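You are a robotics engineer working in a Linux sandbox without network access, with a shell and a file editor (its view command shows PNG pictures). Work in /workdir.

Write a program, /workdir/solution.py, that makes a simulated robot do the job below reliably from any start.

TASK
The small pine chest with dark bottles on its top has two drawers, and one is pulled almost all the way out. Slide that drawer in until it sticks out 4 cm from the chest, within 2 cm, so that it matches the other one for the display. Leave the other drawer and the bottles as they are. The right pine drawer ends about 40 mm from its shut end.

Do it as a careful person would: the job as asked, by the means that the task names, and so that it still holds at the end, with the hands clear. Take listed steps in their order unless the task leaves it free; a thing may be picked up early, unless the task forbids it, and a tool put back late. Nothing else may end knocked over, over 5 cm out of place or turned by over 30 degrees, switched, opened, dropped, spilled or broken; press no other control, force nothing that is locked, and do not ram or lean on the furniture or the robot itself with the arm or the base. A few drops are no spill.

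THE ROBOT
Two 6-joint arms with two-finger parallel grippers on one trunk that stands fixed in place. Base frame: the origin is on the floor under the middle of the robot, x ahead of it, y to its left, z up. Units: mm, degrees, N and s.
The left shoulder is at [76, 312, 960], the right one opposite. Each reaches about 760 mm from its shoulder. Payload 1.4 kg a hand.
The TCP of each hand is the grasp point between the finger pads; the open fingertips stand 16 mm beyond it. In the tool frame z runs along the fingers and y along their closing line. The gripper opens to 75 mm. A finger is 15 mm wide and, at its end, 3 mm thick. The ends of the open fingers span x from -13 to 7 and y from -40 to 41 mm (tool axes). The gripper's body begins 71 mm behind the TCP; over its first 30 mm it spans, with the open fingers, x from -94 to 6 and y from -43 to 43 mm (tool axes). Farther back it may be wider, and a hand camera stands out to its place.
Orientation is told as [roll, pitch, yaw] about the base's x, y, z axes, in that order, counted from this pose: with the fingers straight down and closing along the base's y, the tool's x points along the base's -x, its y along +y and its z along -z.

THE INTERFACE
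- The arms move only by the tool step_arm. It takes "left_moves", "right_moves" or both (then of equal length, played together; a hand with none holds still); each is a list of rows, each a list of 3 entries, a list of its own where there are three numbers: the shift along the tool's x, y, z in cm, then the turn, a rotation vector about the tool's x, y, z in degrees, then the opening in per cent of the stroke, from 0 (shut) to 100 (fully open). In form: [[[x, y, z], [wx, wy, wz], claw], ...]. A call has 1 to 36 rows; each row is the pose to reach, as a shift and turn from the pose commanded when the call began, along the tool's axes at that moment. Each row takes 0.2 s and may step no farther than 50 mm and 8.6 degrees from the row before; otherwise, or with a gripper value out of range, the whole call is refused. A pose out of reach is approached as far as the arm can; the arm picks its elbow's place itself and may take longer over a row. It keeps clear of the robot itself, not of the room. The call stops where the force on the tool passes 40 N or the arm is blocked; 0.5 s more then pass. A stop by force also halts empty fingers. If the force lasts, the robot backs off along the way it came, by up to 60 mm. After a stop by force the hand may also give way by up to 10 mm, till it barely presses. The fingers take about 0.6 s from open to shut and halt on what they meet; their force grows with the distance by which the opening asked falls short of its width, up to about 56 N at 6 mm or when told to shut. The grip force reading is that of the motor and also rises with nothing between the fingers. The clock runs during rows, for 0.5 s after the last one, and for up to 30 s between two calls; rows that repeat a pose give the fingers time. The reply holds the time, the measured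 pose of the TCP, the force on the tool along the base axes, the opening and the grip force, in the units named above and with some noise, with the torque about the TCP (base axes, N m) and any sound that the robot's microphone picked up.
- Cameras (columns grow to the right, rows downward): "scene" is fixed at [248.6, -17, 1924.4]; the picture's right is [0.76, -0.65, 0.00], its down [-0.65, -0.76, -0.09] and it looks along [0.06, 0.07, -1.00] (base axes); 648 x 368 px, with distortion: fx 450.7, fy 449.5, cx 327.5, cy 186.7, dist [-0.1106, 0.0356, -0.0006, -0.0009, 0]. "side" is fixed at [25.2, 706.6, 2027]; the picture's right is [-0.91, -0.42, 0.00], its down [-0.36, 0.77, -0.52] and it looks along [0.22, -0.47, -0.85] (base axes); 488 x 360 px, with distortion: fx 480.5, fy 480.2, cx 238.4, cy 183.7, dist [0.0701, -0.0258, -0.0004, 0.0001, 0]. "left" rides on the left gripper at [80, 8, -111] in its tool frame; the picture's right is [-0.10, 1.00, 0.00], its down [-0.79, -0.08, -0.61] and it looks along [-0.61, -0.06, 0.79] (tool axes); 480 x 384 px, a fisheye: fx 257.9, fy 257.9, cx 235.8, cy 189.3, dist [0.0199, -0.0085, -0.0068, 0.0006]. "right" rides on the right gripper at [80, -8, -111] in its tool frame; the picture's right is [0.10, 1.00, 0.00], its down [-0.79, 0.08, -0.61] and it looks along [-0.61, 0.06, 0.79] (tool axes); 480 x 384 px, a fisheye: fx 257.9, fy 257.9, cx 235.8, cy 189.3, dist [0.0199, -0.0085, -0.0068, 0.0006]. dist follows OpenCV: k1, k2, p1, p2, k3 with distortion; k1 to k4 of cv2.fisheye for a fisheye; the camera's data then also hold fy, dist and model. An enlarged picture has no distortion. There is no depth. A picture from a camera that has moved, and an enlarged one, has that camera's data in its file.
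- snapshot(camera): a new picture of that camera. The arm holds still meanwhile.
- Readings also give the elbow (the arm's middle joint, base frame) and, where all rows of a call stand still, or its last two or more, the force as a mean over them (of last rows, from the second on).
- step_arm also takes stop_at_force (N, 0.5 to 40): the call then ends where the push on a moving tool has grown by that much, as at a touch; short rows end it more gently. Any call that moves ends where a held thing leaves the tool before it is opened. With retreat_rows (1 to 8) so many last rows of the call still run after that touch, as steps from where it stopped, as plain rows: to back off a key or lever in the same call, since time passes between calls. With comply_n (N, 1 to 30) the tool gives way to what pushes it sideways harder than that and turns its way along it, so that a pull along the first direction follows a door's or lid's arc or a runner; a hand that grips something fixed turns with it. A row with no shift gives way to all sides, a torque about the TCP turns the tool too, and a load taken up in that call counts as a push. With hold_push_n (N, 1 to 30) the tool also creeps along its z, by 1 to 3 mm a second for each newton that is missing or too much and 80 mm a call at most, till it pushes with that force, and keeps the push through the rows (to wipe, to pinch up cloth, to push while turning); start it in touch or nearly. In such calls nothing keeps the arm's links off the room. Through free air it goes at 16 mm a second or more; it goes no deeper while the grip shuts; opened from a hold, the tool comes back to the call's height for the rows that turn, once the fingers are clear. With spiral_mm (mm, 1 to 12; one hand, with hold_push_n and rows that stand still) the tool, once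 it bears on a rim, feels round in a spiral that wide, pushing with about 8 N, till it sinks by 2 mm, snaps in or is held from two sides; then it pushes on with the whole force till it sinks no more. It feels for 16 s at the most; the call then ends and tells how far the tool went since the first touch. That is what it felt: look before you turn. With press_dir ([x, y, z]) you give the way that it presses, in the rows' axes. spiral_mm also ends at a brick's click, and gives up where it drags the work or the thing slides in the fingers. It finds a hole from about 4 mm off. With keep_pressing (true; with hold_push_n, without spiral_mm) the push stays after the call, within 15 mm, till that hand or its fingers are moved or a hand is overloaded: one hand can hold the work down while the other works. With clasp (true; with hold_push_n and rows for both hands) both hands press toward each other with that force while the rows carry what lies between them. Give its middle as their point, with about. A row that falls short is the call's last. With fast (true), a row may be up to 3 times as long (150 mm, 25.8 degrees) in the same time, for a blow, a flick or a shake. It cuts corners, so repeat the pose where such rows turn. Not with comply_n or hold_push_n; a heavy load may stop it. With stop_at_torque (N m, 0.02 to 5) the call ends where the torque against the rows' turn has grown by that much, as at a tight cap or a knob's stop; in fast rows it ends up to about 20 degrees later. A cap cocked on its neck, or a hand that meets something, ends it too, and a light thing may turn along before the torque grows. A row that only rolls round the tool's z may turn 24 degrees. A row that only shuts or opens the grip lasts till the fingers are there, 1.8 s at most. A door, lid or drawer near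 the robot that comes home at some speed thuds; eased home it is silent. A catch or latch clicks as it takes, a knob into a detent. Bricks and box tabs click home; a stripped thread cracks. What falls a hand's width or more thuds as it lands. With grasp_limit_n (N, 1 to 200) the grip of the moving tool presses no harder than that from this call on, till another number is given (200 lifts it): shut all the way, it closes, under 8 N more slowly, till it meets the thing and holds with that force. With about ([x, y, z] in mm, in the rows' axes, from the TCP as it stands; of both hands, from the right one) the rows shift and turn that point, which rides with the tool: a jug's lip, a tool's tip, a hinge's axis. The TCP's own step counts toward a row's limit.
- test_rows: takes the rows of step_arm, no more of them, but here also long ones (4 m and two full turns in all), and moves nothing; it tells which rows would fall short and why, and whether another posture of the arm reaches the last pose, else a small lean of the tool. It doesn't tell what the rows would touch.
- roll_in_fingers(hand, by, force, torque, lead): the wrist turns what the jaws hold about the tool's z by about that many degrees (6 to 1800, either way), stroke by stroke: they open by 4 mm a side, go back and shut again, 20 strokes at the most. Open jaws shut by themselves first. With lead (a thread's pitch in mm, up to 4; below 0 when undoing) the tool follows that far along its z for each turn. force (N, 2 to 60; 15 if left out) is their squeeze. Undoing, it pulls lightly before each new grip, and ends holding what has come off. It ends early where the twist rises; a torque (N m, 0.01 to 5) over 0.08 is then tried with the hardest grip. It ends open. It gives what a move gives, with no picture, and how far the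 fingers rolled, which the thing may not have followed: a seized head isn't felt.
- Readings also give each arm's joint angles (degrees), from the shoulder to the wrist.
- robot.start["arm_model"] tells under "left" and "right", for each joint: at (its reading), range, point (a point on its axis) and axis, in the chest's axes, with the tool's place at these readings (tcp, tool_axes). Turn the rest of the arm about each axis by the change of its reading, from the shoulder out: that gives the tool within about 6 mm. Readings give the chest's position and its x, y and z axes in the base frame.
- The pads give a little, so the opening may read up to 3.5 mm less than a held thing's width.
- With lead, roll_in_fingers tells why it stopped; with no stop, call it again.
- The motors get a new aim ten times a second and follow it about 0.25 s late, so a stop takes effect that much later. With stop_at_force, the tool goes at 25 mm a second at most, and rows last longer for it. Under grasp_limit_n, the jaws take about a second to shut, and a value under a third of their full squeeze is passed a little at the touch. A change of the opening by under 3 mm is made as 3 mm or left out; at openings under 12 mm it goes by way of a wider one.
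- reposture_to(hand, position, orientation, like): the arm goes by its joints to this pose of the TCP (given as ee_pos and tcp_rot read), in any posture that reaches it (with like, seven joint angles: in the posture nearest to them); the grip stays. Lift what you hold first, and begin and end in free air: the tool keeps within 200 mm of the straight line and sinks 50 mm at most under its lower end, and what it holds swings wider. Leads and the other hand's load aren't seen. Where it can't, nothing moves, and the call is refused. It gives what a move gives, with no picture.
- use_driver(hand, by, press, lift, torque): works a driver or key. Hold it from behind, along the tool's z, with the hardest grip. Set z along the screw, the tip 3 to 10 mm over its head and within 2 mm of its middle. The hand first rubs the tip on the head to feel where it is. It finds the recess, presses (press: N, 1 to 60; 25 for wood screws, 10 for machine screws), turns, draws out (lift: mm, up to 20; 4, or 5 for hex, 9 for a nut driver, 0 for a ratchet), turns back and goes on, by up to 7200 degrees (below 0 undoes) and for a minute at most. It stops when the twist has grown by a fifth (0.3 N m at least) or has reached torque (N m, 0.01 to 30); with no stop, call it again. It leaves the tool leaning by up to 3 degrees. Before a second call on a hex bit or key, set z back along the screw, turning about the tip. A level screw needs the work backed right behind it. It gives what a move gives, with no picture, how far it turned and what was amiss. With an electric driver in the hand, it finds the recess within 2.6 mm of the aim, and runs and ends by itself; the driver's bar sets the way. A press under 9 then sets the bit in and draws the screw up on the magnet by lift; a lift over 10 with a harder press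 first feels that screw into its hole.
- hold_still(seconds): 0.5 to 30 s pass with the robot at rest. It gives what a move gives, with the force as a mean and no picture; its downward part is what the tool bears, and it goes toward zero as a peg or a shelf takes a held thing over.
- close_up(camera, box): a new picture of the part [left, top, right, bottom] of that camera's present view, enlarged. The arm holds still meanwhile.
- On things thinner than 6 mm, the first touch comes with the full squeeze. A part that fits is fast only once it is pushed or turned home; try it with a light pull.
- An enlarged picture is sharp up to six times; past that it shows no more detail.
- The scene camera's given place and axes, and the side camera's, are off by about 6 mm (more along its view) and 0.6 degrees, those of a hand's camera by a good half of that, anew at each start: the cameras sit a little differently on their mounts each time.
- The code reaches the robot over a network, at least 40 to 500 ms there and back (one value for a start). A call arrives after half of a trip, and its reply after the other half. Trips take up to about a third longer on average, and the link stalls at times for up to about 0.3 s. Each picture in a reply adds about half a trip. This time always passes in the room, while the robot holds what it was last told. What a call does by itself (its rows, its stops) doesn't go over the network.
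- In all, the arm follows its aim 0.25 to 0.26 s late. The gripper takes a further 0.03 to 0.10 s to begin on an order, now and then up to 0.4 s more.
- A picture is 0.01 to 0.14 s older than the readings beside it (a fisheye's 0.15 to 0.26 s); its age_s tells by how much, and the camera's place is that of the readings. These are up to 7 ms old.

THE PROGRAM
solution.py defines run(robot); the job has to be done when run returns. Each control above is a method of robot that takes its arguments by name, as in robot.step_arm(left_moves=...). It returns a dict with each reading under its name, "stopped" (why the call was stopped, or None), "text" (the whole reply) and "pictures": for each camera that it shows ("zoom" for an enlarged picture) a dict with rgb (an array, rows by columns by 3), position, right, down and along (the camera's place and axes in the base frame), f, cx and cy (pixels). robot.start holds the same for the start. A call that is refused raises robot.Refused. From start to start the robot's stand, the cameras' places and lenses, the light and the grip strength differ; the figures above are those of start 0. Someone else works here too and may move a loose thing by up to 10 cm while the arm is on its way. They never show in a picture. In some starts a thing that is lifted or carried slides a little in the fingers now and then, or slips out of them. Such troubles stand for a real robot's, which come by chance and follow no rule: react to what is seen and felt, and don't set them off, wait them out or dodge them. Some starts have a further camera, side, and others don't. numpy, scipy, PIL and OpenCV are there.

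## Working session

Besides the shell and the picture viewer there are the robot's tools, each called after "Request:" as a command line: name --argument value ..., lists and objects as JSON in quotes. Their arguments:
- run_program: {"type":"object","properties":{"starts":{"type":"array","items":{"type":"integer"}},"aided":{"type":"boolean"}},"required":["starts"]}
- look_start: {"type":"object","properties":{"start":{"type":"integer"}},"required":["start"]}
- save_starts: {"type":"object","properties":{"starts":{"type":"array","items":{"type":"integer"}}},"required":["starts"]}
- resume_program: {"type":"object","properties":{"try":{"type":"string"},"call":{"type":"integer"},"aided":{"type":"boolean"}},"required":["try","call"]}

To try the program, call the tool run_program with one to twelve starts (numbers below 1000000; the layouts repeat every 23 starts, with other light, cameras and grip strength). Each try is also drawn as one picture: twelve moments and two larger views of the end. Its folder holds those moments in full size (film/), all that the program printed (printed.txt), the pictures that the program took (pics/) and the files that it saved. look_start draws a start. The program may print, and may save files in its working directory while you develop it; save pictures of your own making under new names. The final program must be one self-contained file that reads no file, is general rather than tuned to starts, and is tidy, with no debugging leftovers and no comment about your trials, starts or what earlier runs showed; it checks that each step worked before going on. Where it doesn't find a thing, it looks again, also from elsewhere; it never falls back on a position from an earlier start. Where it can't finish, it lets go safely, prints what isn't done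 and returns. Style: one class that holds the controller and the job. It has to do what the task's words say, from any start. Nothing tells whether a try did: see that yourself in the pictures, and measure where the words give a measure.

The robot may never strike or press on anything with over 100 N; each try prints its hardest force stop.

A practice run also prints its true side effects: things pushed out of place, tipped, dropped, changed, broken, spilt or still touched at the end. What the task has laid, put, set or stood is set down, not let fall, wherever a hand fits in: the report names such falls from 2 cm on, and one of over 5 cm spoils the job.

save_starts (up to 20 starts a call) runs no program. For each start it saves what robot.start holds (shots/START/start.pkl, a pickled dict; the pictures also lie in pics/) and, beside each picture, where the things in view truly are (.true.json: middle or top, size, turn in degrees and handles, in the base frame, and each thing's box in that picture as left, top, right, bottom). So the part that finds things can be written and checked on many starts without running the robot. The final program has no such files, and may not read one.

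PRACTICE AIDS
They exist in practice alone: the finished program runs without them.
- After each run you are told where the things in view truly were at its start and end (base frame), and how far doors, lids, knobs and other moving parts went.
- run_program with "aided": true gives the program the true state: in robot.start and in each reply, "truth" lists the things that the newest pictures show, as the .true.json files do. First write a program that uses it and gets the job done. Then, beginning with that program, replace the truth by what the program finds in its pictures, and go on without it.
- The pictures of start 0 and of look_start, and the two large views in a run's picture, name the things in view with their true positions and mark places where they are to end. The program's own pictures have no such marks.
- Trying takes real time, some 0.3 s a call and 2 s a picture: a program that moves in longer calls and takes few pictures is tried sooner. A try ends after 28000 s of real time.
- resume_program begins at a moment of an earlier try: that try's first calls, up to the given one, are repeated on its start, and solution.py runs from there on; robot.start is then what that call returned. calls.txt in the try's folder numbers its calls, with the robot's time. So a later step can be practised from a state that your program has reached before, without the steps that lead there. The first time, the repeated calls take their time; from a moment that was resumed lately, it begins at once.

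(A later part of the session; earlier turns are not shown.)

View /workdir/v/a.png

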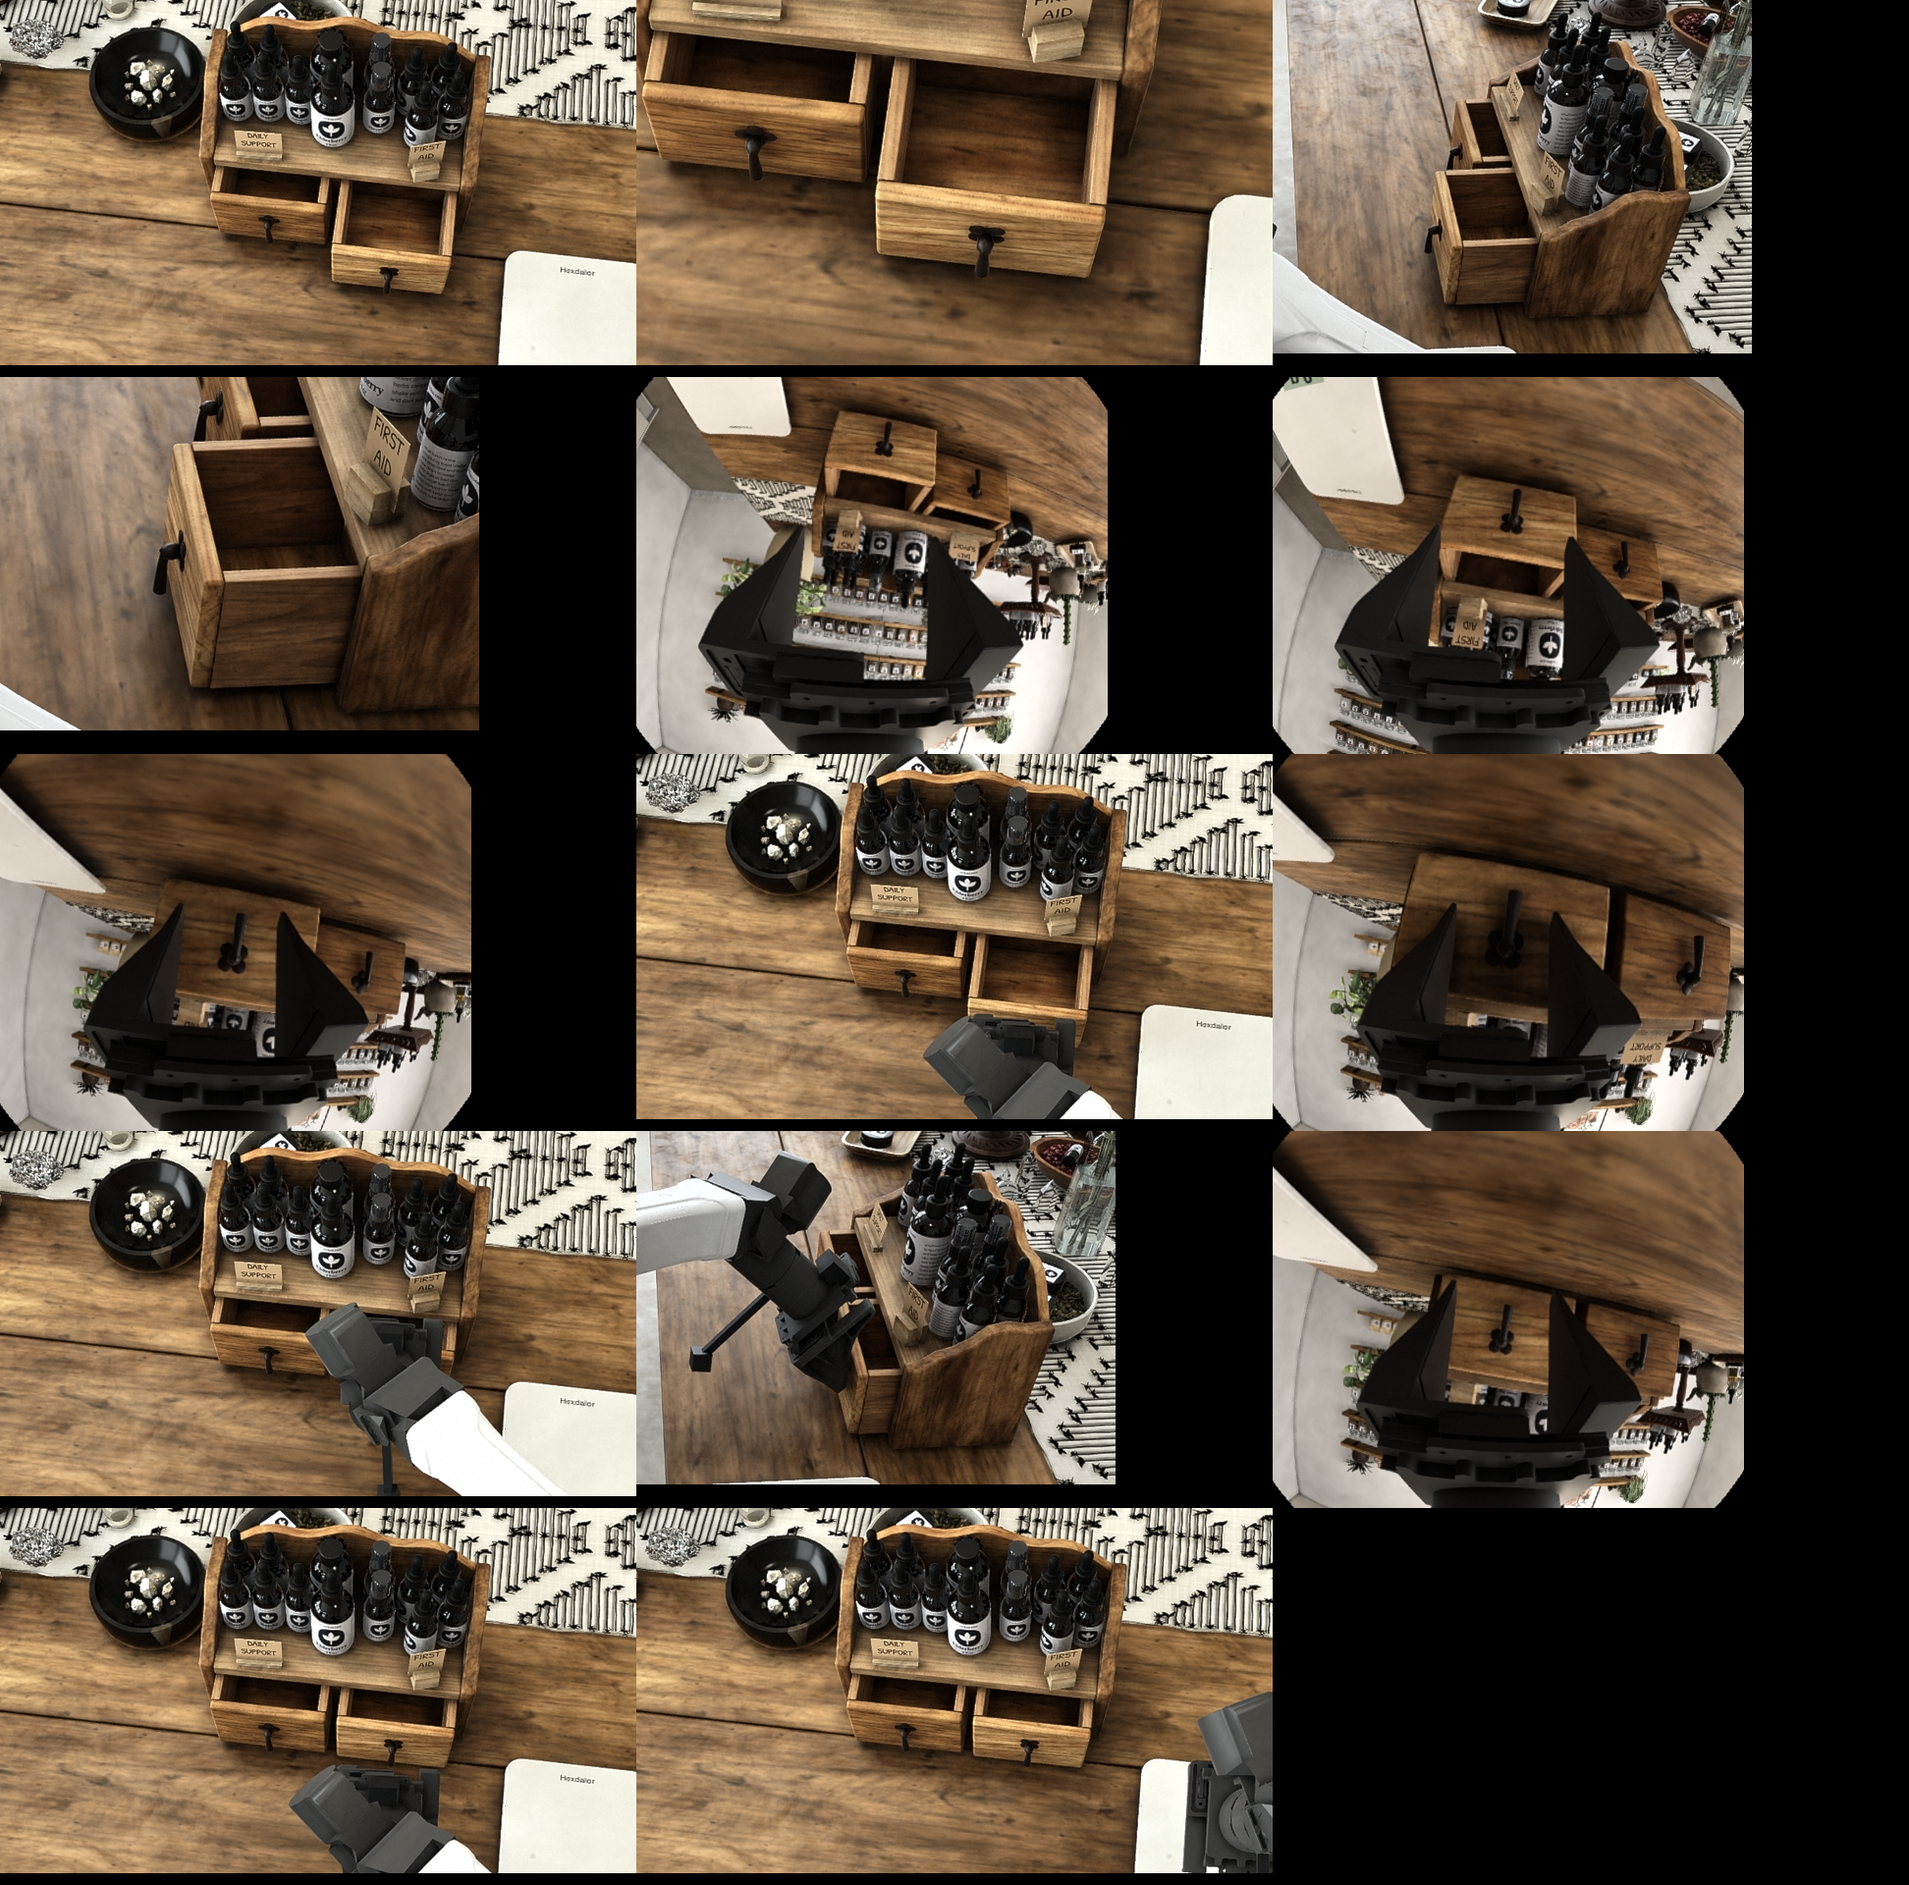

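View /workdir/runs/003_start3/film.png

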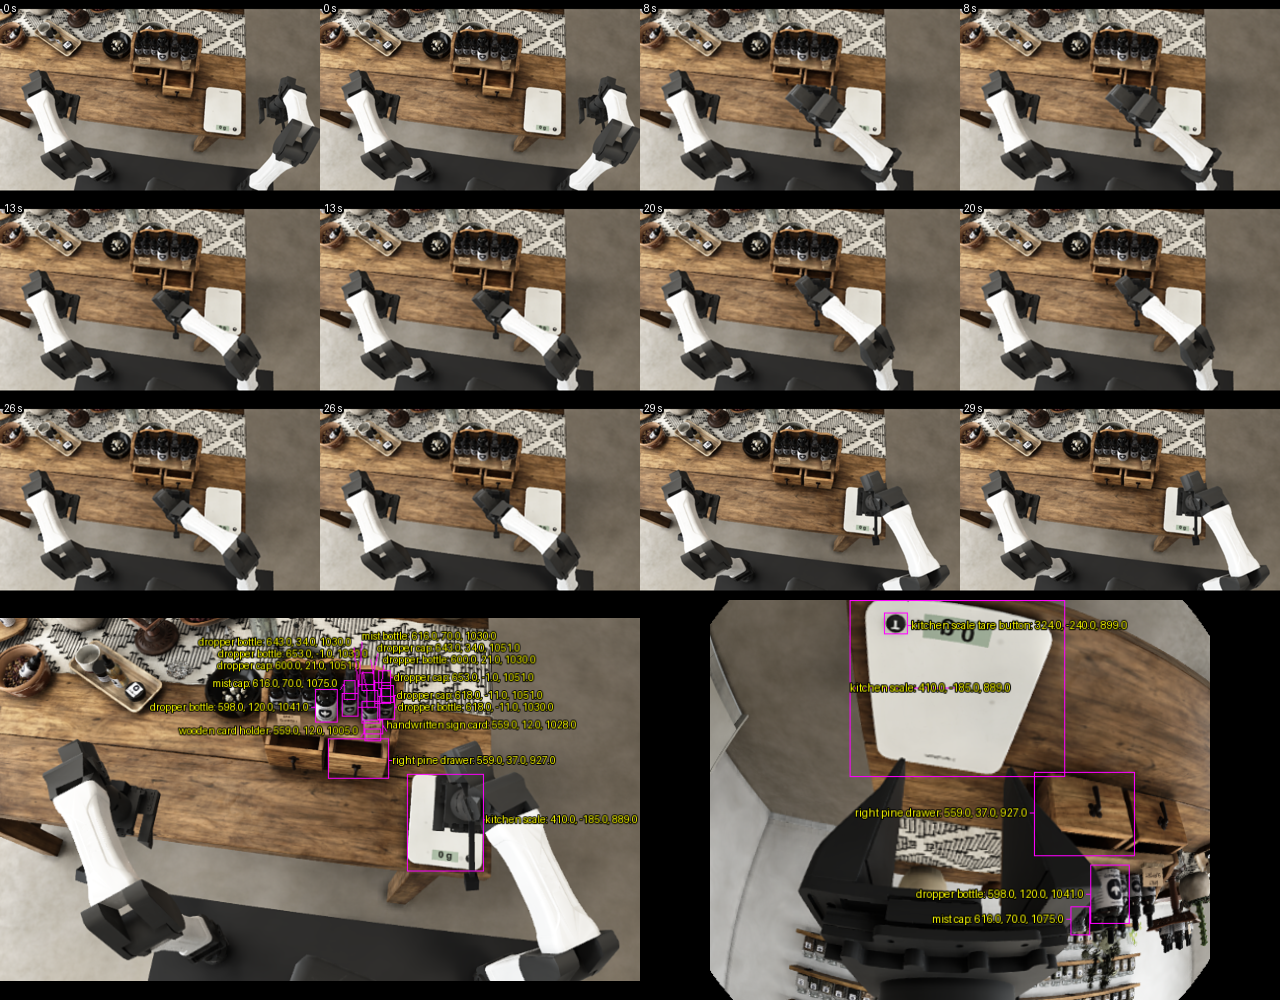

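```bash
cd /workdir; cat > solution.py <<'EOF'
import pickle
import numpy as np
from scipy.spatial.transform import Rotation as Rot

DOWN = np.diag([-1.0, 1.0, -1.0])


def run(robot):
    log = []
    st = {'r': robot.start, 'ext': 90.0}
    rng = np.random.default_rng(int(abs(robot.start['pictures']['scene']['position'][0]) * 10))

    def keep(tag, r):
        for t in r.get('truth', []) or []:
            if t['name'] == 'right pine drawer':
                st['ext'] = t['now']
        if r.get('right_ee_pos'):
            st['r'] = r
            print('==', tag, r['stopped'], [r.get(k) for k in ('t', 'right_ee_pos', 'right_tcp_rot', 'right_ft_force', 'right_joint angles')])
        for c, p in r.get('pictures', {}).items():
            log.append(dict(tag=tag, cam=c, pic=p, ext=st['ext'], origin=origin, tcp=st['r']['right_ee_pos'], rot=st['r']['right_tcp_rot']))
            print('   pic', tag, c, st['ext'])
        pickle.dump(log, open('log.pkl', 'wb'))
        return r

    def pose():
        r = st['r']
        return np.array(r['right_ee_pos']), Rot.from_euler('xyz', r['right_tcp_rot'], degrees=True).as_matrix() @ DOWN

    def move(tag, p, rpy, claw, step=30, **kw):
        p0, R0 = st['cmd']
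        R1 = Rot.from_euler('xyz', rpy, degrees=True).as_matrix() @ DOWN
        d = R0.T @ (np.array(p) - p0)
        w = Rot.from_matrix(R0.T @ R1).as_rotvec(degrees=True)
        n = int(max(np.linalg.norm(d) / step, np.linalg.norm(w) / 6, 1)) + 1
        rows = [[list(map(float, d * k / n / 10)), list(map(float, w * k / n)), claw] for k in range(1, n + 1)]
        rows += [rows[-1]]
        t = robot.test_rows(right_moves=rows)
        if 'every row' not in t['text']:
            print(t)
        r = keep(tag, robot.step_arm(right_moves=rows, **kw))
        print('     wanted', np.round(p, 1), rpy)
        st['cmd'] = (np.array(p, float), R1)
        if r['stopped'] or 'out of reach' in r['text']:
            st['cmd'] = pose()
        return r

    def zoom(tag, cam):
        if cam not in robot.start['pictures']:
            return
        c = robot.start['pictures'][cam]
        R = np.array([c['right'], c['down'], c['along']])
        pts = origin + np.array([[a, b, z] for a in (-125, 40) for b in (-180, 180) for z in (0, 125)])
        q = (pts - c['position']) @ R.T
        u, v = c['cx'] + c['f'] * q[:, 0] / q[:, 2], c['cy'] + c['f'] * q[:, 1] / q[:, 2]
        H, W = c['rgb'].shape[:2]
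        box = [int(max(u.min(), 0)), int(max(v.min(), 0)), int(min(u.max(), W)), int(min(v.max(), H))]
        keep(tag + '_' + cam, robot.close_up(camera=cam, box=box))

    d = [t for t in robot.start['truth'] if t['name'] == 'right pine drawer'][0]
    origin = np.array(d['centre']) + [31, 73, -47]
    keep('start', robot.start)
    st['cmd'] = pose()
    for cam in ('scene', 'side'):
        zoom('z0', cam)
    p0, _ = pose()
    move('up', [p0[0], p0[1], 1010], [0, -10, 0], 100)
    look = origin + [-215, -215, 200]
    move('look', look, [0, -30, 35], 100)
    keep('h0', robot.snapshot(camera='right'))
    ext = 90
    for i, goal in enumerate([rng.uniform(48, 80), rng.uniform(15, 45)]):
        move('above', origin + [-ext - 75, -73, 140], [0, -50, 0], 80)
        keep('hf%d' % i, robot.snapshot(camera='right'))
        move('pre', origin + [-ext - 60, -73, 62], [0, -50, 0], 80, step=15)
        move('push', origin + [-goal - 20, -73, 62], [0, -50, 0], 80, step=5, stop_at_force=20)
        move('back', origin + [-ext - 60, -73, 62], [0, -50, 0], 80, step=15)
        move('above', origin + [-ext - 75, -73, 140], [0, -50, 0], 80)
        move('look', look + rng.uniform(-15, 15, 3), [0, -30, 35], 100)
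        for cam in ('scene', 'side'):
            zoom('z%d' % (i + 1), cam)
        keep('h%d' % (i + 1), robot.snapshot(camera='right'))
        ext = st['ext']
EOF
```

```text
(no output)
```

Request:
run_program --starts '[0,1,2,4]' --aided true

```text
start 0: the program ran to its end; ended at 33 s after 39 calls; force stops 0; side effects: none; picture: runs/004_start0/film.png
truly, at the start (base frame, mm): right pine drawer middle [514.0, 37.0, 927.0], slid to 90.0 (shut 0.0, open 100.0); kitchen scale tare button middle [324.0, -240.0, 899.0], slid to -0.0 (shut 0.0, open 2.0); kitchen scale middle [410.0, -185.0, 889.0], turned -90.0 degrees; wooden card holder middle [557.0, 198.0, 997.0], turned -88.0 degrees; handwritten sign card middle [560.0, 198.0, 1014.0], turned -88.0 degrees; left pine drawer middle [561.0, 183.0, 927.0], slid to 43.0 (shut 0.0, open 100.0); dropper bottle middle [613.0, 232.0, 1030.0], turned -85.0 degrees; dropper cap middle [613.0, 232.0, 1051.0], turned -85.0 degrees
truly, at the end (base frame, mm): right pine drawer middle [566.0, 37.0, 927.0], slid to 38.6 (shut 0.0, open 100.0); kitchen scale middle [410.0, -185.0, 889.0], turned -90.0 degrees; kitchen scale tare button middle [324.0, -240.0, 899.0], slid to -0.0 (shut 0.0, open 2.0); handwritten sign card middle [559.0, 12.0, 1028.0], turned -72.0 degrees; wooden card holder middle [559.0, 12.0, 1005.0], turned -72.0 degrees; dropper cap middle [600.0, 21.0, 1051.0], turned -141.0 degrees; dropper cap middle [618.0, -11.0, 1051.0], turned -85.0 degrees; dropper bottle middle [600.0, 21.0, 1030.0], turned -141.0 degrees; dropper bottle middle [618.0, -11.0, 1030.0], turned -85.0 degrees; dropper cap middle [653.0, -1.0, 1051.0], turned -142.0 degrees; mist cap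 middle [616.0, 70.0, 1075.0], turned -78.0 degrees; dropper bottle middle [653.0, -1.0, 1030.0], turned -142.0 degrees; mist bottle middle [616.0, 70.0, 1030.0], turned -78.0 degrees; dropper cap middle [643.0, 34.0, 1051.0], turned -146.0 degrees; dropper bottle middle [643.0, 34.0, 1030.0], turned -146.0 degrees; dropper cap middle [598.0, 120.0, 1062.0], turned -87.0 degrees
truly, parts that move: right pine drawer slides from 0 (shut) to 100 (open) mm: 90 at the start, 38.6 to 90 on the way, 38.6 at the end; kitchen scale tare button slides from 0 (shut) to 2 (open) mm: -0 at the start, -0 to -0 on the way, -0 at the end; left pine drawer slides from 0 (shut) to 100 (open) mm: 43 at the start, 43 to 43 on the way, 43 at the end
0.0, 80.4, 75.1, 87.2, -17.6]]
     wanted [ 379.4 -406.9 1010. ] [0, -10, 0]
== look None [5.2, [325.3, -106.7, 1080.2], [0.3, -29.8, 34.9], [-2.2, -2.2, -2.2], [36.0, -2.1, 0.0, 85.7, 66.6, 90.2, 0.9]]
     wanted [ 330. -105. 1080.] [0, -30, 35]
   pic h0 right 90.0
== above None [7.5, [379.0, 36.2, 1020.9], [0.4, -49.8, -0.1], [-3.0, -7.7, -4.3], [56.7, 19.6, 0.0, 80.8, 46.2, 129.4, 44.3]]
     wanted [ 380.   37. 1020.] [0, -50, 0]
   pic hf0 right 90.0
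== pre None [9.7, [394.9, 38.5, 949.5], [1.0, -50.6, -1.0], [-1.3, -1.2, 1.9], [55.2, 22.7, 0.0, 93.5, 28.8, 129.2, 42.9]]
     wanted [395.  37. 942.] [0, -50, 0]
== push None [13.3, [461.1, 37.3, 943.8], [0.4, -50.1, -0.2], [-4.5, -3.8, -1.8], [48.1, 31.3, 0.0, 82.3, 27.6, 124.6, 35.7]]
     wanted [464.5  37.  942. ] [0, -50, 0]
== back None [15.2, [397.4, 37.8, 937.7], [-0.2, -49.5, 0.4], [3.3, 3.2, 0.2], [54.7, 24.0, 0.0, 93.6, 28.1, 128.3, 42.1]]
     wanted [395.  37. 942.] [0, -50, 0]
== above None [16.7, [379.8, 38.4, 1010.4], [-0.9, -49.2, 0.9], [0.3, -0.4, -1.6], [56.7, 20.9, 0.0, 80.9, 45.9, 129.4, 44.4]]
     wanted [ 380.   37. 1020.] [0, -50, 0]
== look None [18.9, [327.0, -109.9, 1077.0], [-0.3, -29.3, 34.9], [-0.3, 0.7, -1.9], [35.7, -2.0, 0.0, 86.3, 66.4, 90.8, 0.7]]
     wanted [ 325.  -110.6 1082. ] [0, -30, 35]
   pic z1_scene zoom 65.1
   pic z1_side zoom 65.1
   pic h1 right 65.1
== above None [21.5, [404.8, 33.6, 1021.9], [-0.1, -49.7, 0.1], [-1.2, -3.4, 0.2], [53.5, 22.5, 0.0, 76.8, 45.7, 127.8, 41.1]]
     wanted [ 404.9   37.  1020. ] [0, -50, 0]
   pic hf1 right 65.1
== pre None [23.7, [419.6, 39.4, 950.3], [0.7, -50.6, -0.8], [-0.1, 1.5, 1.6], [52.6, 25.8, 0.0, 89.1, 28.5, 127.8, 40.1]]
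     wanted [419.9  37.  942. ] [0, -50, 0]
== push None [27.5, [488.0, 36.6, 944.3], [0.3, -50.1, -0.2], [-8.4, -8.2, -2.6], [45.7, 35.3, 0.0, 76.1, 28.6, 123.2, 33.4]]
     wanted [491.1  37.  942. ] [0, -50, 0]
== back None [29.4, [420.8, 34.8, 935.7], [-1.2, -49.1, 1.1], [4.2, 3.7, 0.5], [51.9, 26.9, 0.0, 90.0, 27.9, 126.8, 39.3]]
     wanted [419.9  37.  942. ] [0, -50, 0]
== above None [30.8, [407.1, 37.1, 1009.1], [-1.2, -49.2, 1.1], [0.1, -1.7, -1.5], [53.6, 23.9, 0.0, 77.3, 44.5, 127.8, 41.0]]
     wanted [ 404.9   37.  1020. ] [0, -50, 0]
== look None [33.1, [343.7, -114.9, 1074.4], [-0.1, -29.6, 34.8], [0.0, 1.1, -1.6], [33.0, -0.1, 0.0, 85.1, 65.4, 89.2, -1.6]]
     wanted [ 343.  -117.1 1081.4] [0, -30, 35]
   pic z2_scene zoom 38.6
   pic z2_side zoom 38.6
   pic h2 right 38.6

start 1: the program ran to its end; ended at 38 s after 39 calls; force stops 0; side effects: none; picture: runs/004_start1/film.png
truly, at the start (base frame, mm): right pine drawer middle [564.0, -13.0, 927.0], slid to 90.0 (shut 0.0, open 100.0); kitchen scale tare button middle [374.0, -290.0, 899.0], slid to -0.0 (shut 0.0, open 2.0); kitchen scale middle [460.0, -235.0, 889.0], turned -90.0 degrees; left pine drawer middle [611.0, 133.0, 927.0], slid to 43.0 (shut 0.0, open 100.0); wooden card holder middle [607.0, 148.0, 997.0], turned -88.0 degrees; handwritten sign card middle [610.0, 148.0, 1014.0], turned -88.0 degrees; dropper bottle middle [663.0, 182.0, 1030.0], turned -85.0 degrees; copal resin lump middle [719.0, 332.0, 907.0], turned -44.0 degrees; dropper bottle middle [666.0, 145.0, 1030.0], turned -85.0 degrees; dropper cap middle [663.0, 182.0, 1051.0], turned -85.0 degrees; copal resin lump middle [724.0, 307.0, 909.0], turned -9.0 degrees; wooden card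 holder middle [609.0, -38.0, 1005.0], turned -72.0 degrees; handwritten sign card middle [609.0, -38.0, 1028.0], turned -72.0 degrees; dropper bottle middle [667.0, 108.0, 1030.0], turned -90.0 degrees; dropper cap middle [666.0, 145.0, 1051.0], turned -85.0 degrees; dropper bottle middle [703.0, 182.0, 1030.0], turned -161.0 degrees
truly, at the end (base frame, mm): right pine drawer middle [620.0, -13.0, 927.0], slid to 33.9 (shut 0.0, open 100.0); kitchen scale middle [460.0, -235.0, 889.0], turned -90.0 degrees; kitchen scale tare button middle [374.0, -290.0, 899.0], slid to -0.0 (shut 0.0, open 2.0); handwritten sign card middle [609.0, -38.0, 1028.0], turned -72.0 degrees; wooden card holder middle [609.0, -38.0, 1005.0], turned -72.0 degrees; dropper cap middle [650.0, -29.0, 1051.0], turned -141.0 degrees; dropper bottle middle [650.0, -29.0, 1030.0], turned -141.0 degrees; dropper cap middle [668.0, -61.0, 1051.0], turned -85.0 degrees; dropper bottle middle [668.0, -61.0, 1030.0], turned -85.0 degrees; mist cap middle [666.0, 20.0, 1075.0], turned -78.0 degrees; mist bottle middle [666.0, 20.0, 1030.0], turned -78.0 degrees; dropper cap middle [703.0, -51.0, 1051.0], turned -142.0 degrees; dropper cap middle [693.0, -16.0, 1051.0], turned -146.0 degrees; dropper bottle middle [703.0, -51.0, 1030.0], turned -142.0 degrees; dropper bottle middle [693.0, -16.0, 1030.0], turned -146.0 degrees; dropper cap middle [648.0, 70.0, 1062.0], turned -87.0 degrees
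truly, parts that move: right pine drawer slides from 0 (shut) to 100 (open) mm: 90 at the start, 33.9 to 90 on the way, 33.9 at the end; kitchen scale tare button slides from 0 (shut) to 2 (open) mm: -0 at the start, -0 to -0 on the way, -0 at the end; left pine drawer slides from 0 (shut) to 100 (open) mm: 43 at the start, 43 to 43 on the way, 43 at the end
, 73.2, 90.0, 0.1]]
     wanted [ 305.4 -299.7 1010. ] [0, -10, 0]
== look None [5.0, [377.9, -157.6, 1080.0], [0.1, -29.6, 34.3], [-4.0, -2.4, -3.5], [22.6, 2.8, 0.0, 80.7, 67.5, 84.2, -10.2]]
     wanted [ 380. -155. 1080.] [0, -30, 35]
   pic h0 right 90.0
== above None [7.6, [426.4, -16.5, 1019.5], [-0.6, -49.4, 0.8], [-3.0, -3.8, -2.2], [46.5, 15.9, 0.0, 86.7, 38.6, 123.4, 33.9]]
     wanted [ 430.  -13. 1020.] [0, -50, 0]
   pic hf0 right 90.0
== pre None [10.1, [444.1, -12.0, 949.0], [0.6, -50.3, -0.6], [-0.7, 0.7, 1.0], [45.3, 20.3, 0.0, 97.7, 21.6, 123.1, 33.2]]
     wanted [445. -13. 942.] [0, -50, 0]
== push None [13.8, [505.2, -12.1, 942.9], [0.3, -49.9, -0.3], [-5.6, -3.2, -0.8], [39.7, 30.3, 0.0, 84.9, 22.4, 119.3, 28.4]]
     wanted [509.6 -13.  942. ] [0, -50, 0]
== back None [15.9, [445.3, -12.8, 935.8], [-1.0, -49.2, 1.0], [4.1, 3.5, 0.6], [45.0, 21.9, 0.0, 98.0, 21.0, 122.6, 32.6]]
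     wanted [445. -13. 942.] [0, -50, 0]
== above None [17.5, [430.5, -15.7, 1012.0], [-0.9, -49.2, 0.9], [0.6, -0.8, -2.1], [46.2, 16.9, 0.0, 87.0, 37.5, 123.3, 33.7]]
     wanted [ 430.  -13. 1020.] [0, -50, 0]
== look None [20.0, [377.6, -140.9, 1077.2], [-0.3, -29.3, 34.8], [0.4, 0.7, -2.5], [25.6, 4.2, 0.0, 79.7, 67.0, 85.8, -8.0]]
     wanted [ 376.5 -142.2 1083.5] [0, -30, 35]
   pic z1_scene zoom 73.7
   pic z1_side zoom 73.7
   pic h1 right 73.7
== above None [23.3, [443.8, -16.4, 1020.6], [-0.4, -49.7, 0.5], [-2.7, -3.6, -1.6], [44.9, 18.3, 0.0, 83.7, 38.0, 122.5, 32.4]]
     wanted [ 446.3  -13.  1020. ] [0, -50, 0]
   pic hf1 right 73.7
== pre None [25.8, [460.6, -11.9, 948.1], [0.7, -50.7, -0.8], [-0.4, 0.2, 1.6], [43.8, 22.6, 0.0, 95.2, 20.8, 122.2, 31.7]]
     wanted [461.3 -13.  942. ] [0, -50, 0]
== push None [30.4, [544.7, -12.9, 943.8], [0.3, -50.1, -0.3], [-6.0, -2.8, -0.8], [36.6, 37.0, 0.0, 74.3, 24.8, 117.2, 25.7]]
     wanted [548.7 -13.  942. ] [0, -50, 0]
== back None [32.7, [462.2, -14.2, 937.8], [-0.8, -49.4, 1.0], [5.5, 4.7, 1.0], [43.3, 23.8, 0.0, 94.9, 20.9, 121.4, 30.9]]
     wanted [461.3 -13.  942. ] [0, -50, 0]
== above None [34.3, [446.1, -14.8, 1011.6], [-1.0, -49.3, 1.1], [0.2, -2.1, -2.3], [44.8, 19.3, 0.0, 84.2, 37.1, 122.4, 32.2]]
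     wanted [ 446.3  -13.  1020. ] [0, -50, 0]
== look None [36.8, [388.9, -150.4, 1067.3], [0.3, -29.3, 34.6], [-1.0, 0.7, -2.4], [22.9, 5.1, 0.0, 81.2, 65.0, 84.0, -10.2]]
     wanted [ 388.9 -152.5 1073.9] [0, -30, 35]
   pic z2_scene zoom 33.9
   pic z2_side zoom 33.9
   pic h2 right 33.9

start 2: the program ran to its end; ended at 40 s after 39 calls; force stops 0; side effects: none; picture: runs/004_start2/film.png
truly, at the start (base frame, mm): right pine drawer middle [514.0, -13.0, 927.0], slid to 90.0 (shut 0.0, open 100.0); kitchen scale tare button middle [324.0, -290.0, 899.0], slid to -0.0 (shut 0.0, open 2.0); kitchen scale middle [410.0, -235.0, 889.0], turned -90.0 degrees; wooden card holder middle [559.0, -38.0, 1005.0], turned -72.0 degrees; handwritten sign card middle [559.0, -38.0, 1028.0], turned -72.0 degrees; dropper bottle middle [618.0, -61.0, 1030.0], turned -85.0 degrees; wooden card holder middle [557.0, 148.0, 997.0], turned -88.0 degrees; handwritten sign card middle [560.0, 148.0, 1014.0], turned -88.0 degrees
truly, at the end (base frame, mm): right pine drawer middle [559.0, -13.0, 927.0], slid to 45.7 (shut 0.0, open 100.0); kitchen scale middle [410.0, -235.0, 889.0], turned -90.0 degrees; kitchen scale tare button middle [324.0, -290.0, 899.0], slid to -0.0 (shut 0.0, open 2.0); handwritten sign card middle [559.0, -38.0, 1028.0], turned -72.0 degrees; wooden card holder middle [559.0, -38.0, 1005.0], turned -72.0 degrees; dropper cap middle [600.0, -29.0, 1051.0], turned -141.0 degrees; dropper cap middle [618.0, -61.0, 1051.0], turned -85.0 degrees; dropper bottle middle [600.0, -29.0, 1030.0], turned -141.0 degrees; dropper bottle middle [618.0, -61.0, 1030.0], turned -85.0 degrees; mist cap middle [616.0, 20.0, 1075.0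], turned -78.0 degrees; dropper cap middle [653.0, -51.0, 1051.0], turned -142.0 degrees; dropper cap middle [643.0, -16.0, 1051.0], turned -146.0 degrees; mist bottle middle [616.0, 20.0, 1030.0], turned -78.0 degrees; dropper bottle middle [653.0, -51.0, 1030.0], turned -142.0 degrees; dropper bottle middle [643.0, -16.0, 1030.0], turned -146.0 degrees; dropper cap middle [598.0, 70.0, 1062.0], turned -87.0 degrees
truly, parts that move: right pine drawer slides from 0 (shut) to 100 (open) mm: 90 at the start, 45.7 to 90 on the way, 45.7 at the end; kitchen scale tare button slides from 0 (shut) to 2 (open) mm: -0 at the start, -0 to -0 on the way, -0 at the end; left pine drawer slides from 0 (shut) to 100 (open) mm: 43 at the start, 43 to 43 on the way, 43 at the end
.5, 87.0, -17.9]]
     wanted [ 378.6 -409.3 1010. ] [0, -10, 0]
== look None [5.8, [329.0, -156.2, 1076.2], [0.5, -28.9, 35.0], [-0.4, -1.0, -2.7], [26.8, -6.2, 0.0, 90.1, 67.6, 85.5, -7.3]]
     wanted [ 330. -155. 1080.] [0, -30, 35]
   pic h0 right 90.0
== above None [8.8, [377.3, -16.2, 1020.1], [-0.1, -49.4, 0.3], [-3.4, -4.2, -1.6], [52.3, 9.5, 0.0, 93.9, 41.0, 126.8, 39.8]]
     wanted [ 380.  -13. 1020.] [0, -50, 0]
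   pic hf0 right 90.0
== pre None [11.5, [394.1, -11.8, 948.9], [0.8, -50.4, -0.9], [-1.1, -0.3, 2.8], [50.9, 13.8, 0.0, 105.8, 22.9, 126.6, 38.6]]
     wanted [395. -13. 942.] [0, -50, 0]
== push None [15.5, [458.8, -14.5, 941.7], [-0.1, -49.5, 0.0], [-4.8, -3.3, -0.9], [43.5, 22.9, 0.0, 95.4, 21.4, 121.6, 31.7]]
     wanted [464.1 -13.  942. ] [0, -50, 0]
== back None [17.7, [397.1, -10.3, 939.6], [0.4, -49.6, 0.0], [4.0, 5.4, 0.3], [50.4, 15.2, 0.0, 105.9, 21.9, 125.6, 37.9]]
     wanted [395. -13. 942.] [0, -50, 0]
== above None [19.4, [379.7, -12.6, 1012.6], [-0.6, -49.1, 0.7], [3.1, 1.6, -2.4], [52.2, 10.7, 0.0, 93.9, 40.1, 126.7, 39.8]]
     wanted [ 380.  -13. 1020.] [0, -50, 0]
== look None [22.0, [339.0, -168.3, 1064.7], [0.0, -29.7, 34.8], [-0.8, 0.2, -2.1], [23.8, -7.0, 0.0, 93.8, 64.0, 84.6, -9.6]]
     wanted [ 338.9 -168.7 1066.4] [0, -30, 35]
   pic z1_scene zoom 69.6
   pic z1_side zoom 69.6
   pic h1 right 69.6
== above None [25.7, [399.0, -16.3, 1019.2], [-0.1, -49.7, 0.3], [-0.8, -2.4, -0.8], [49.7, 11.9, 0.0, 91.7, 38.9, 125.5, 37.0]]
     wanted [ 400.4  -13.  1020. ] [0, -50, 0]
   pic hf1 right 69.6
== pre None [28.5, [414.5, -12.6, 948.1], [0.8, -50.5, -0.7], [-0.9, 0.8, 2.0], [48.4, 16.2, 0.0, 103.3, 21.5, 125.1, 36.0]]
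     wanted [415.4 -13.  942. ] [0, -50, 0]
== push None [32.7, [482.6, -12.8, 943.3], [0.3, -49.9, -0.1], [-5.3, -3.3, -0.4], [41.5, 26.4, 0.0, 90.5, 21.4, 120.3, 29.7]]
     wanted [486.8 -13.  942. ] [0, -50, 0]
== back None [34.9, [416.7, -11.6, 939.1], [-0.1, -49.5, 0.5], [3.0, 2.9, 0.4], [48.0, 17.6, 0.0, 103.0, 21.2, 124.2, 35.4]]
     wanted [415.4 -13.  942. ] [0, -50, 0]
== above None [36.6, [399.7, -13.7, 1012.8], [-0.7, -49.2, 1.0], [0.9, -0.7, -1.8], [49.8, 12.9, 0.0, 91.5, 38.8, 125.3, 37.0]]
     wanted [ 400.4  -13.  1020. ] [0, -50, 0]
== look None [39.2, [339.3, -169.1, 1087.1], [0.2, -29.2, 34.7], [0.2, 1.5, -2.1], [23.5, -4.8, 0.0, 86.3, 69.8, 84.4, -9.9]]
     wanted [ 339.4 -168.9 1092.1] [0, -30, 35]
   pic z2_scene zoom 45.7
   pic z2_side zoom 45.7
   pic h2 right 45.7

start 4: the program ran to its end; ended at 33 s after 39 calls; force stops 0; side effects: none; picture: runs/004_start4/film.png
truly, at the start (base frame, mm): right pine drawer middle [564.0, -13.0, 927.0], slid to 90.0 (shut 0.0, open 100.0); kitchen scale tare button middle [374.0, -290.0, 899.0], slid to -0.0 (shut 0.0, open 2.0); kitchen scale middle [460.0, -235.0, 889.0], turned -90.0 degrees; left pine drawer middle [611.0, 133.0, 927.0], slid to 43.0 (shut 0.0, open 100.0); wooden card holder middle [607.0, 148.0, 997.0], turned -88.0 degrees; handwritten sign card middle [610.0, 148.0, 1014.0], turned -88.0 degrees; dropper bottle middle [663.0, 182.0, 1030.0], turned -85.0 degrees; dropper bottle middle [666.0, 145.0, 1030.0], turned -85.0 degrees; dropper cap middle [663.0, 182.0, 1051.0], turned -85.0 degrees; wooden card holder middle [609.0, -38.0, 1005.0], turned -72.0 degrees; handwritten sign card middle [609.0, -38.0, 1028.0], turned -72.0 degrees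; dropper bottle middle [667.0, 108.0, 1030.0], turned -90.0 degrees; dropper cap middle [666.0, 145.0, 1051.0], turned -85.0 degrees; dropper bottle middle [703.0, 182.0, 1030.0], turned -161.0 degrees; black marble bowl middle [743.0, 321.0, 903.0], turned -90.0 degrees; dropper bottle middle [648.0, 70.0, 1041.0], turned -87.0 degrees
truly, at the end (base frame, mm): right pine drawer middle [603.0, -13.0, 927.0], slid to 51.7 (shut 0.0, open 100.0); kitchen scale middle [460.0, -235.0, 889.0], turned -90.0 degrees; kitchen scale tare button middle [374.0, -290.0, 899.0], slid to -0.0 (shut 0.0, open 2.0); handwritten sign card middle [609.0, -38.0, 1028.0], turned -72.0 degrees; wooden card holder middle [609.0, -38.0, 1005.0], turned -72.0 degrees; dropper cap middle [650.0, -29.0, 1051.0], turned -141.0 degrees; dropper cap middle [668.0, -61.0, 1051.0], turned -85.0 degrees; dropper bottle middle [650.0, -29.0, 1030.0], turned -141.0 degrees; dropper bottle middle [668.0, -61.0, 1030.0], turned -85.0 degrees; mist cap middle [666.0, 20.0, 1075.0], turned -78.0 degrees; dropper cap middle [703.0, -51.0, 1051.0], turned -142.0 degrees; mist bottle middle [666.0, 20.0, 1030.0], turned -78.0 degrees; dropper cap middle [693.0, -16.0, 1051.0], turned -146.0 degrees; dropper bottle middle [703.0, -51.0, 1030.0], turned -142.0 degrees; left pine drawer middle [611.0, 133.0, 927.0], slid to 43.0 (shut 0.0, open 100.0); dropper bottle middle [693.0, -16.0, 1030.0], turned -146.0 degrees
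truly, parts that move: right pine drawer slides from 0 (shut) to 100 (open) mm: 90 at the start, 51.7 to 90 on the way, 51.7 at the end; kitchen scale tare button slides from 0 (shut) to 2 (open) mm: -0 at the start, -0 to -0 on the way, -0 at the end; left pine drawer slides from 0 (shut) to 100 (open) mm: 43 at the start, 43 to 43 on the way, 43 at the end
102.3, 73.1, 90.1, -0.1]]
     wanted [ 303.3 -299.9 1010. ] [0, -10, 0]
== look None [4.3, [377.9, -157.9, 1078.4], [0.2, -29.3, 34.4], [-2.5, -2.3, -3.1], [22.5, 2.9, 0.0, 80.9, 67.5, 84.1, -10.4]]
     wanted [ 380. -155. 1080.] [0, -30, 35]
   pic h0 right 90.0
== above None [6.7, [428.3, -15.5, 1018.1], [-0.3, -49.6, 0.6], [-3.8, -5.6, -2.3], [46.5, 16.2, 0.0, 86.8, 38.0, 123.4, 33.9]]
     wanted [ 430.  -13. 1020.] [0, -50, 0]
   pic hf0 right 90.0
== pre None [8.8, [443.5, -11.2, 948.1], [0.6, -50.6, -0.5], [0.1, 0.8, 2.2], [45.5, 20.3, 0.0, 98.1, 21.0, 123.2, 33.1]]
     wanted [445. -13. 942.] [0, -50, 0]
== push None [12.4, [505.8, -11.1, 942.7], [0.0, -49.9, 0.4], [-4.9, -3.4, -1.0], [39.7, 30.4, 0.0, 84.6, 22.4, 119.0, 27.8]]
     wanted [510.4 -13.  942. ] [0, -50, 0]
== back None [14.3, [446.9, -13.1, 937.3], [-0.6, -49.5, 0.8], [4.2, 2.7, 0.1], [44.8, 21.7, 0.0, 98.1, 20.5, 122.3, 32.3]]
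     wanted [445. -13. 942.] [0, -50, 0]
== above None [15.7, [430.8, -12.7, 1011.2], [-1.0, -49.2, 1.1], [1.5, 0.1, -2.4], [46.5, 17.4, 0.0, 86.5, 37.6, 123.5, 33.9]]
     wanted [ 430.  -13. 1020.] [0, -50, 0]
== look None [18.0, [389.0, -154.4, 1067.2], [0.0, -29.3, 34.9], [1.2, 2.1, -0.8], [22.4, 4.6, 0.0, 81.7, 64.9, 83.9, -10.9]]
     wanted [ 388.3 -155.4 1072. ] [0, -30, 35]
   pic z1_scene zoom 79.9
   pic z1_side zoom 79.9
   pic h1 right 79.9
== above None [20.6, [437.2, -16.7, 1019.2], [-0.5, -49.4, 0.5], [-2.3, -4.2, -1.5], [45.4, 17.5, 0.0, 84.9, 38.3, 122.9, 33.1]]
     wanted [ 440.1  -13.  1020. ] [0, -50, 0]
   pic hf1 right 79.9
== pre None [22.7, [454.2, -11.8, 948.0], [0.6, -50.4, -0.7], [-0.5, 1.5, 2.4], [44.4, 21.9, 0.0, 95.9, 21.3, 122.6, 32.4]]
     wanted [455.1 -13.  942. ] [0, -50, 0]
== push None [27.0, [533.8, -11.2, 943.3], [0.1, -49.8, 0.1], [-7.9, -4.7, -2.1], [37.6, 35.4, 0.0, 76.9, 24.5, 117.6, 26.3]]
     wanted [538.4 -13.  942. ] [0, -50, 0]
== back None [29.0, [456.2, -12.1, 937.5], [-0.4, -49.4, 0.6], [2.9, 3.8, 0.4], [44.0, 23.2, 0.0, 95.9, 20.9, 121.8, 31.8]]
     wanted [455.1 -13.  942. ] [0, -50, 0]
== above None [30.4, [439.7, -14.0, 1011.1], [-0.9, -49.1, 0.8], [0.8, -1.3, -4.3], [45.4, 18.6, 0.0, 85.0, 37.5, 122.8, 33.1]]
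     wanted [ 440.1  -13.  1020. ] [0, -50, 0]
== look None [32.7, [384.8, -167.2, 1084.5], [0.2, -29.4, 34.7], [0.3, 0.9, -1.0], [20.4, 4.0, 0.0, 78.2, 69.1, 82.9, -12.5]]
     wanted [ 383.4 -168.3 1088.8] [0, -30, 35]
   pic z2_scene zoom 51.7
   pic z2_side zoom 51.7
   pic h2 right 51.7
```

```bash
cd /workdir; python3 -c "
import pickle
from PIL import Image
W=Image.new('RGB',(1940,384*4))
for j,s in enumerate([0,1,2,4]):
    L={e['tag']:e for e in pickle.load(open(f'runs/004_start{s}/log.pkl','rb'))}
    x=0
    for t in ['z1_scene','z1_side','h1','hf1']:
        m=Image.fromarray(L[t]['pic']['rgb'])
        if t=='z1_scene': m=m.resize((486,279))
        W.paste(m,(x,384*j)); x+=m.size[0]
W.save('v/a.png')
"
```

```text
(no output)
```

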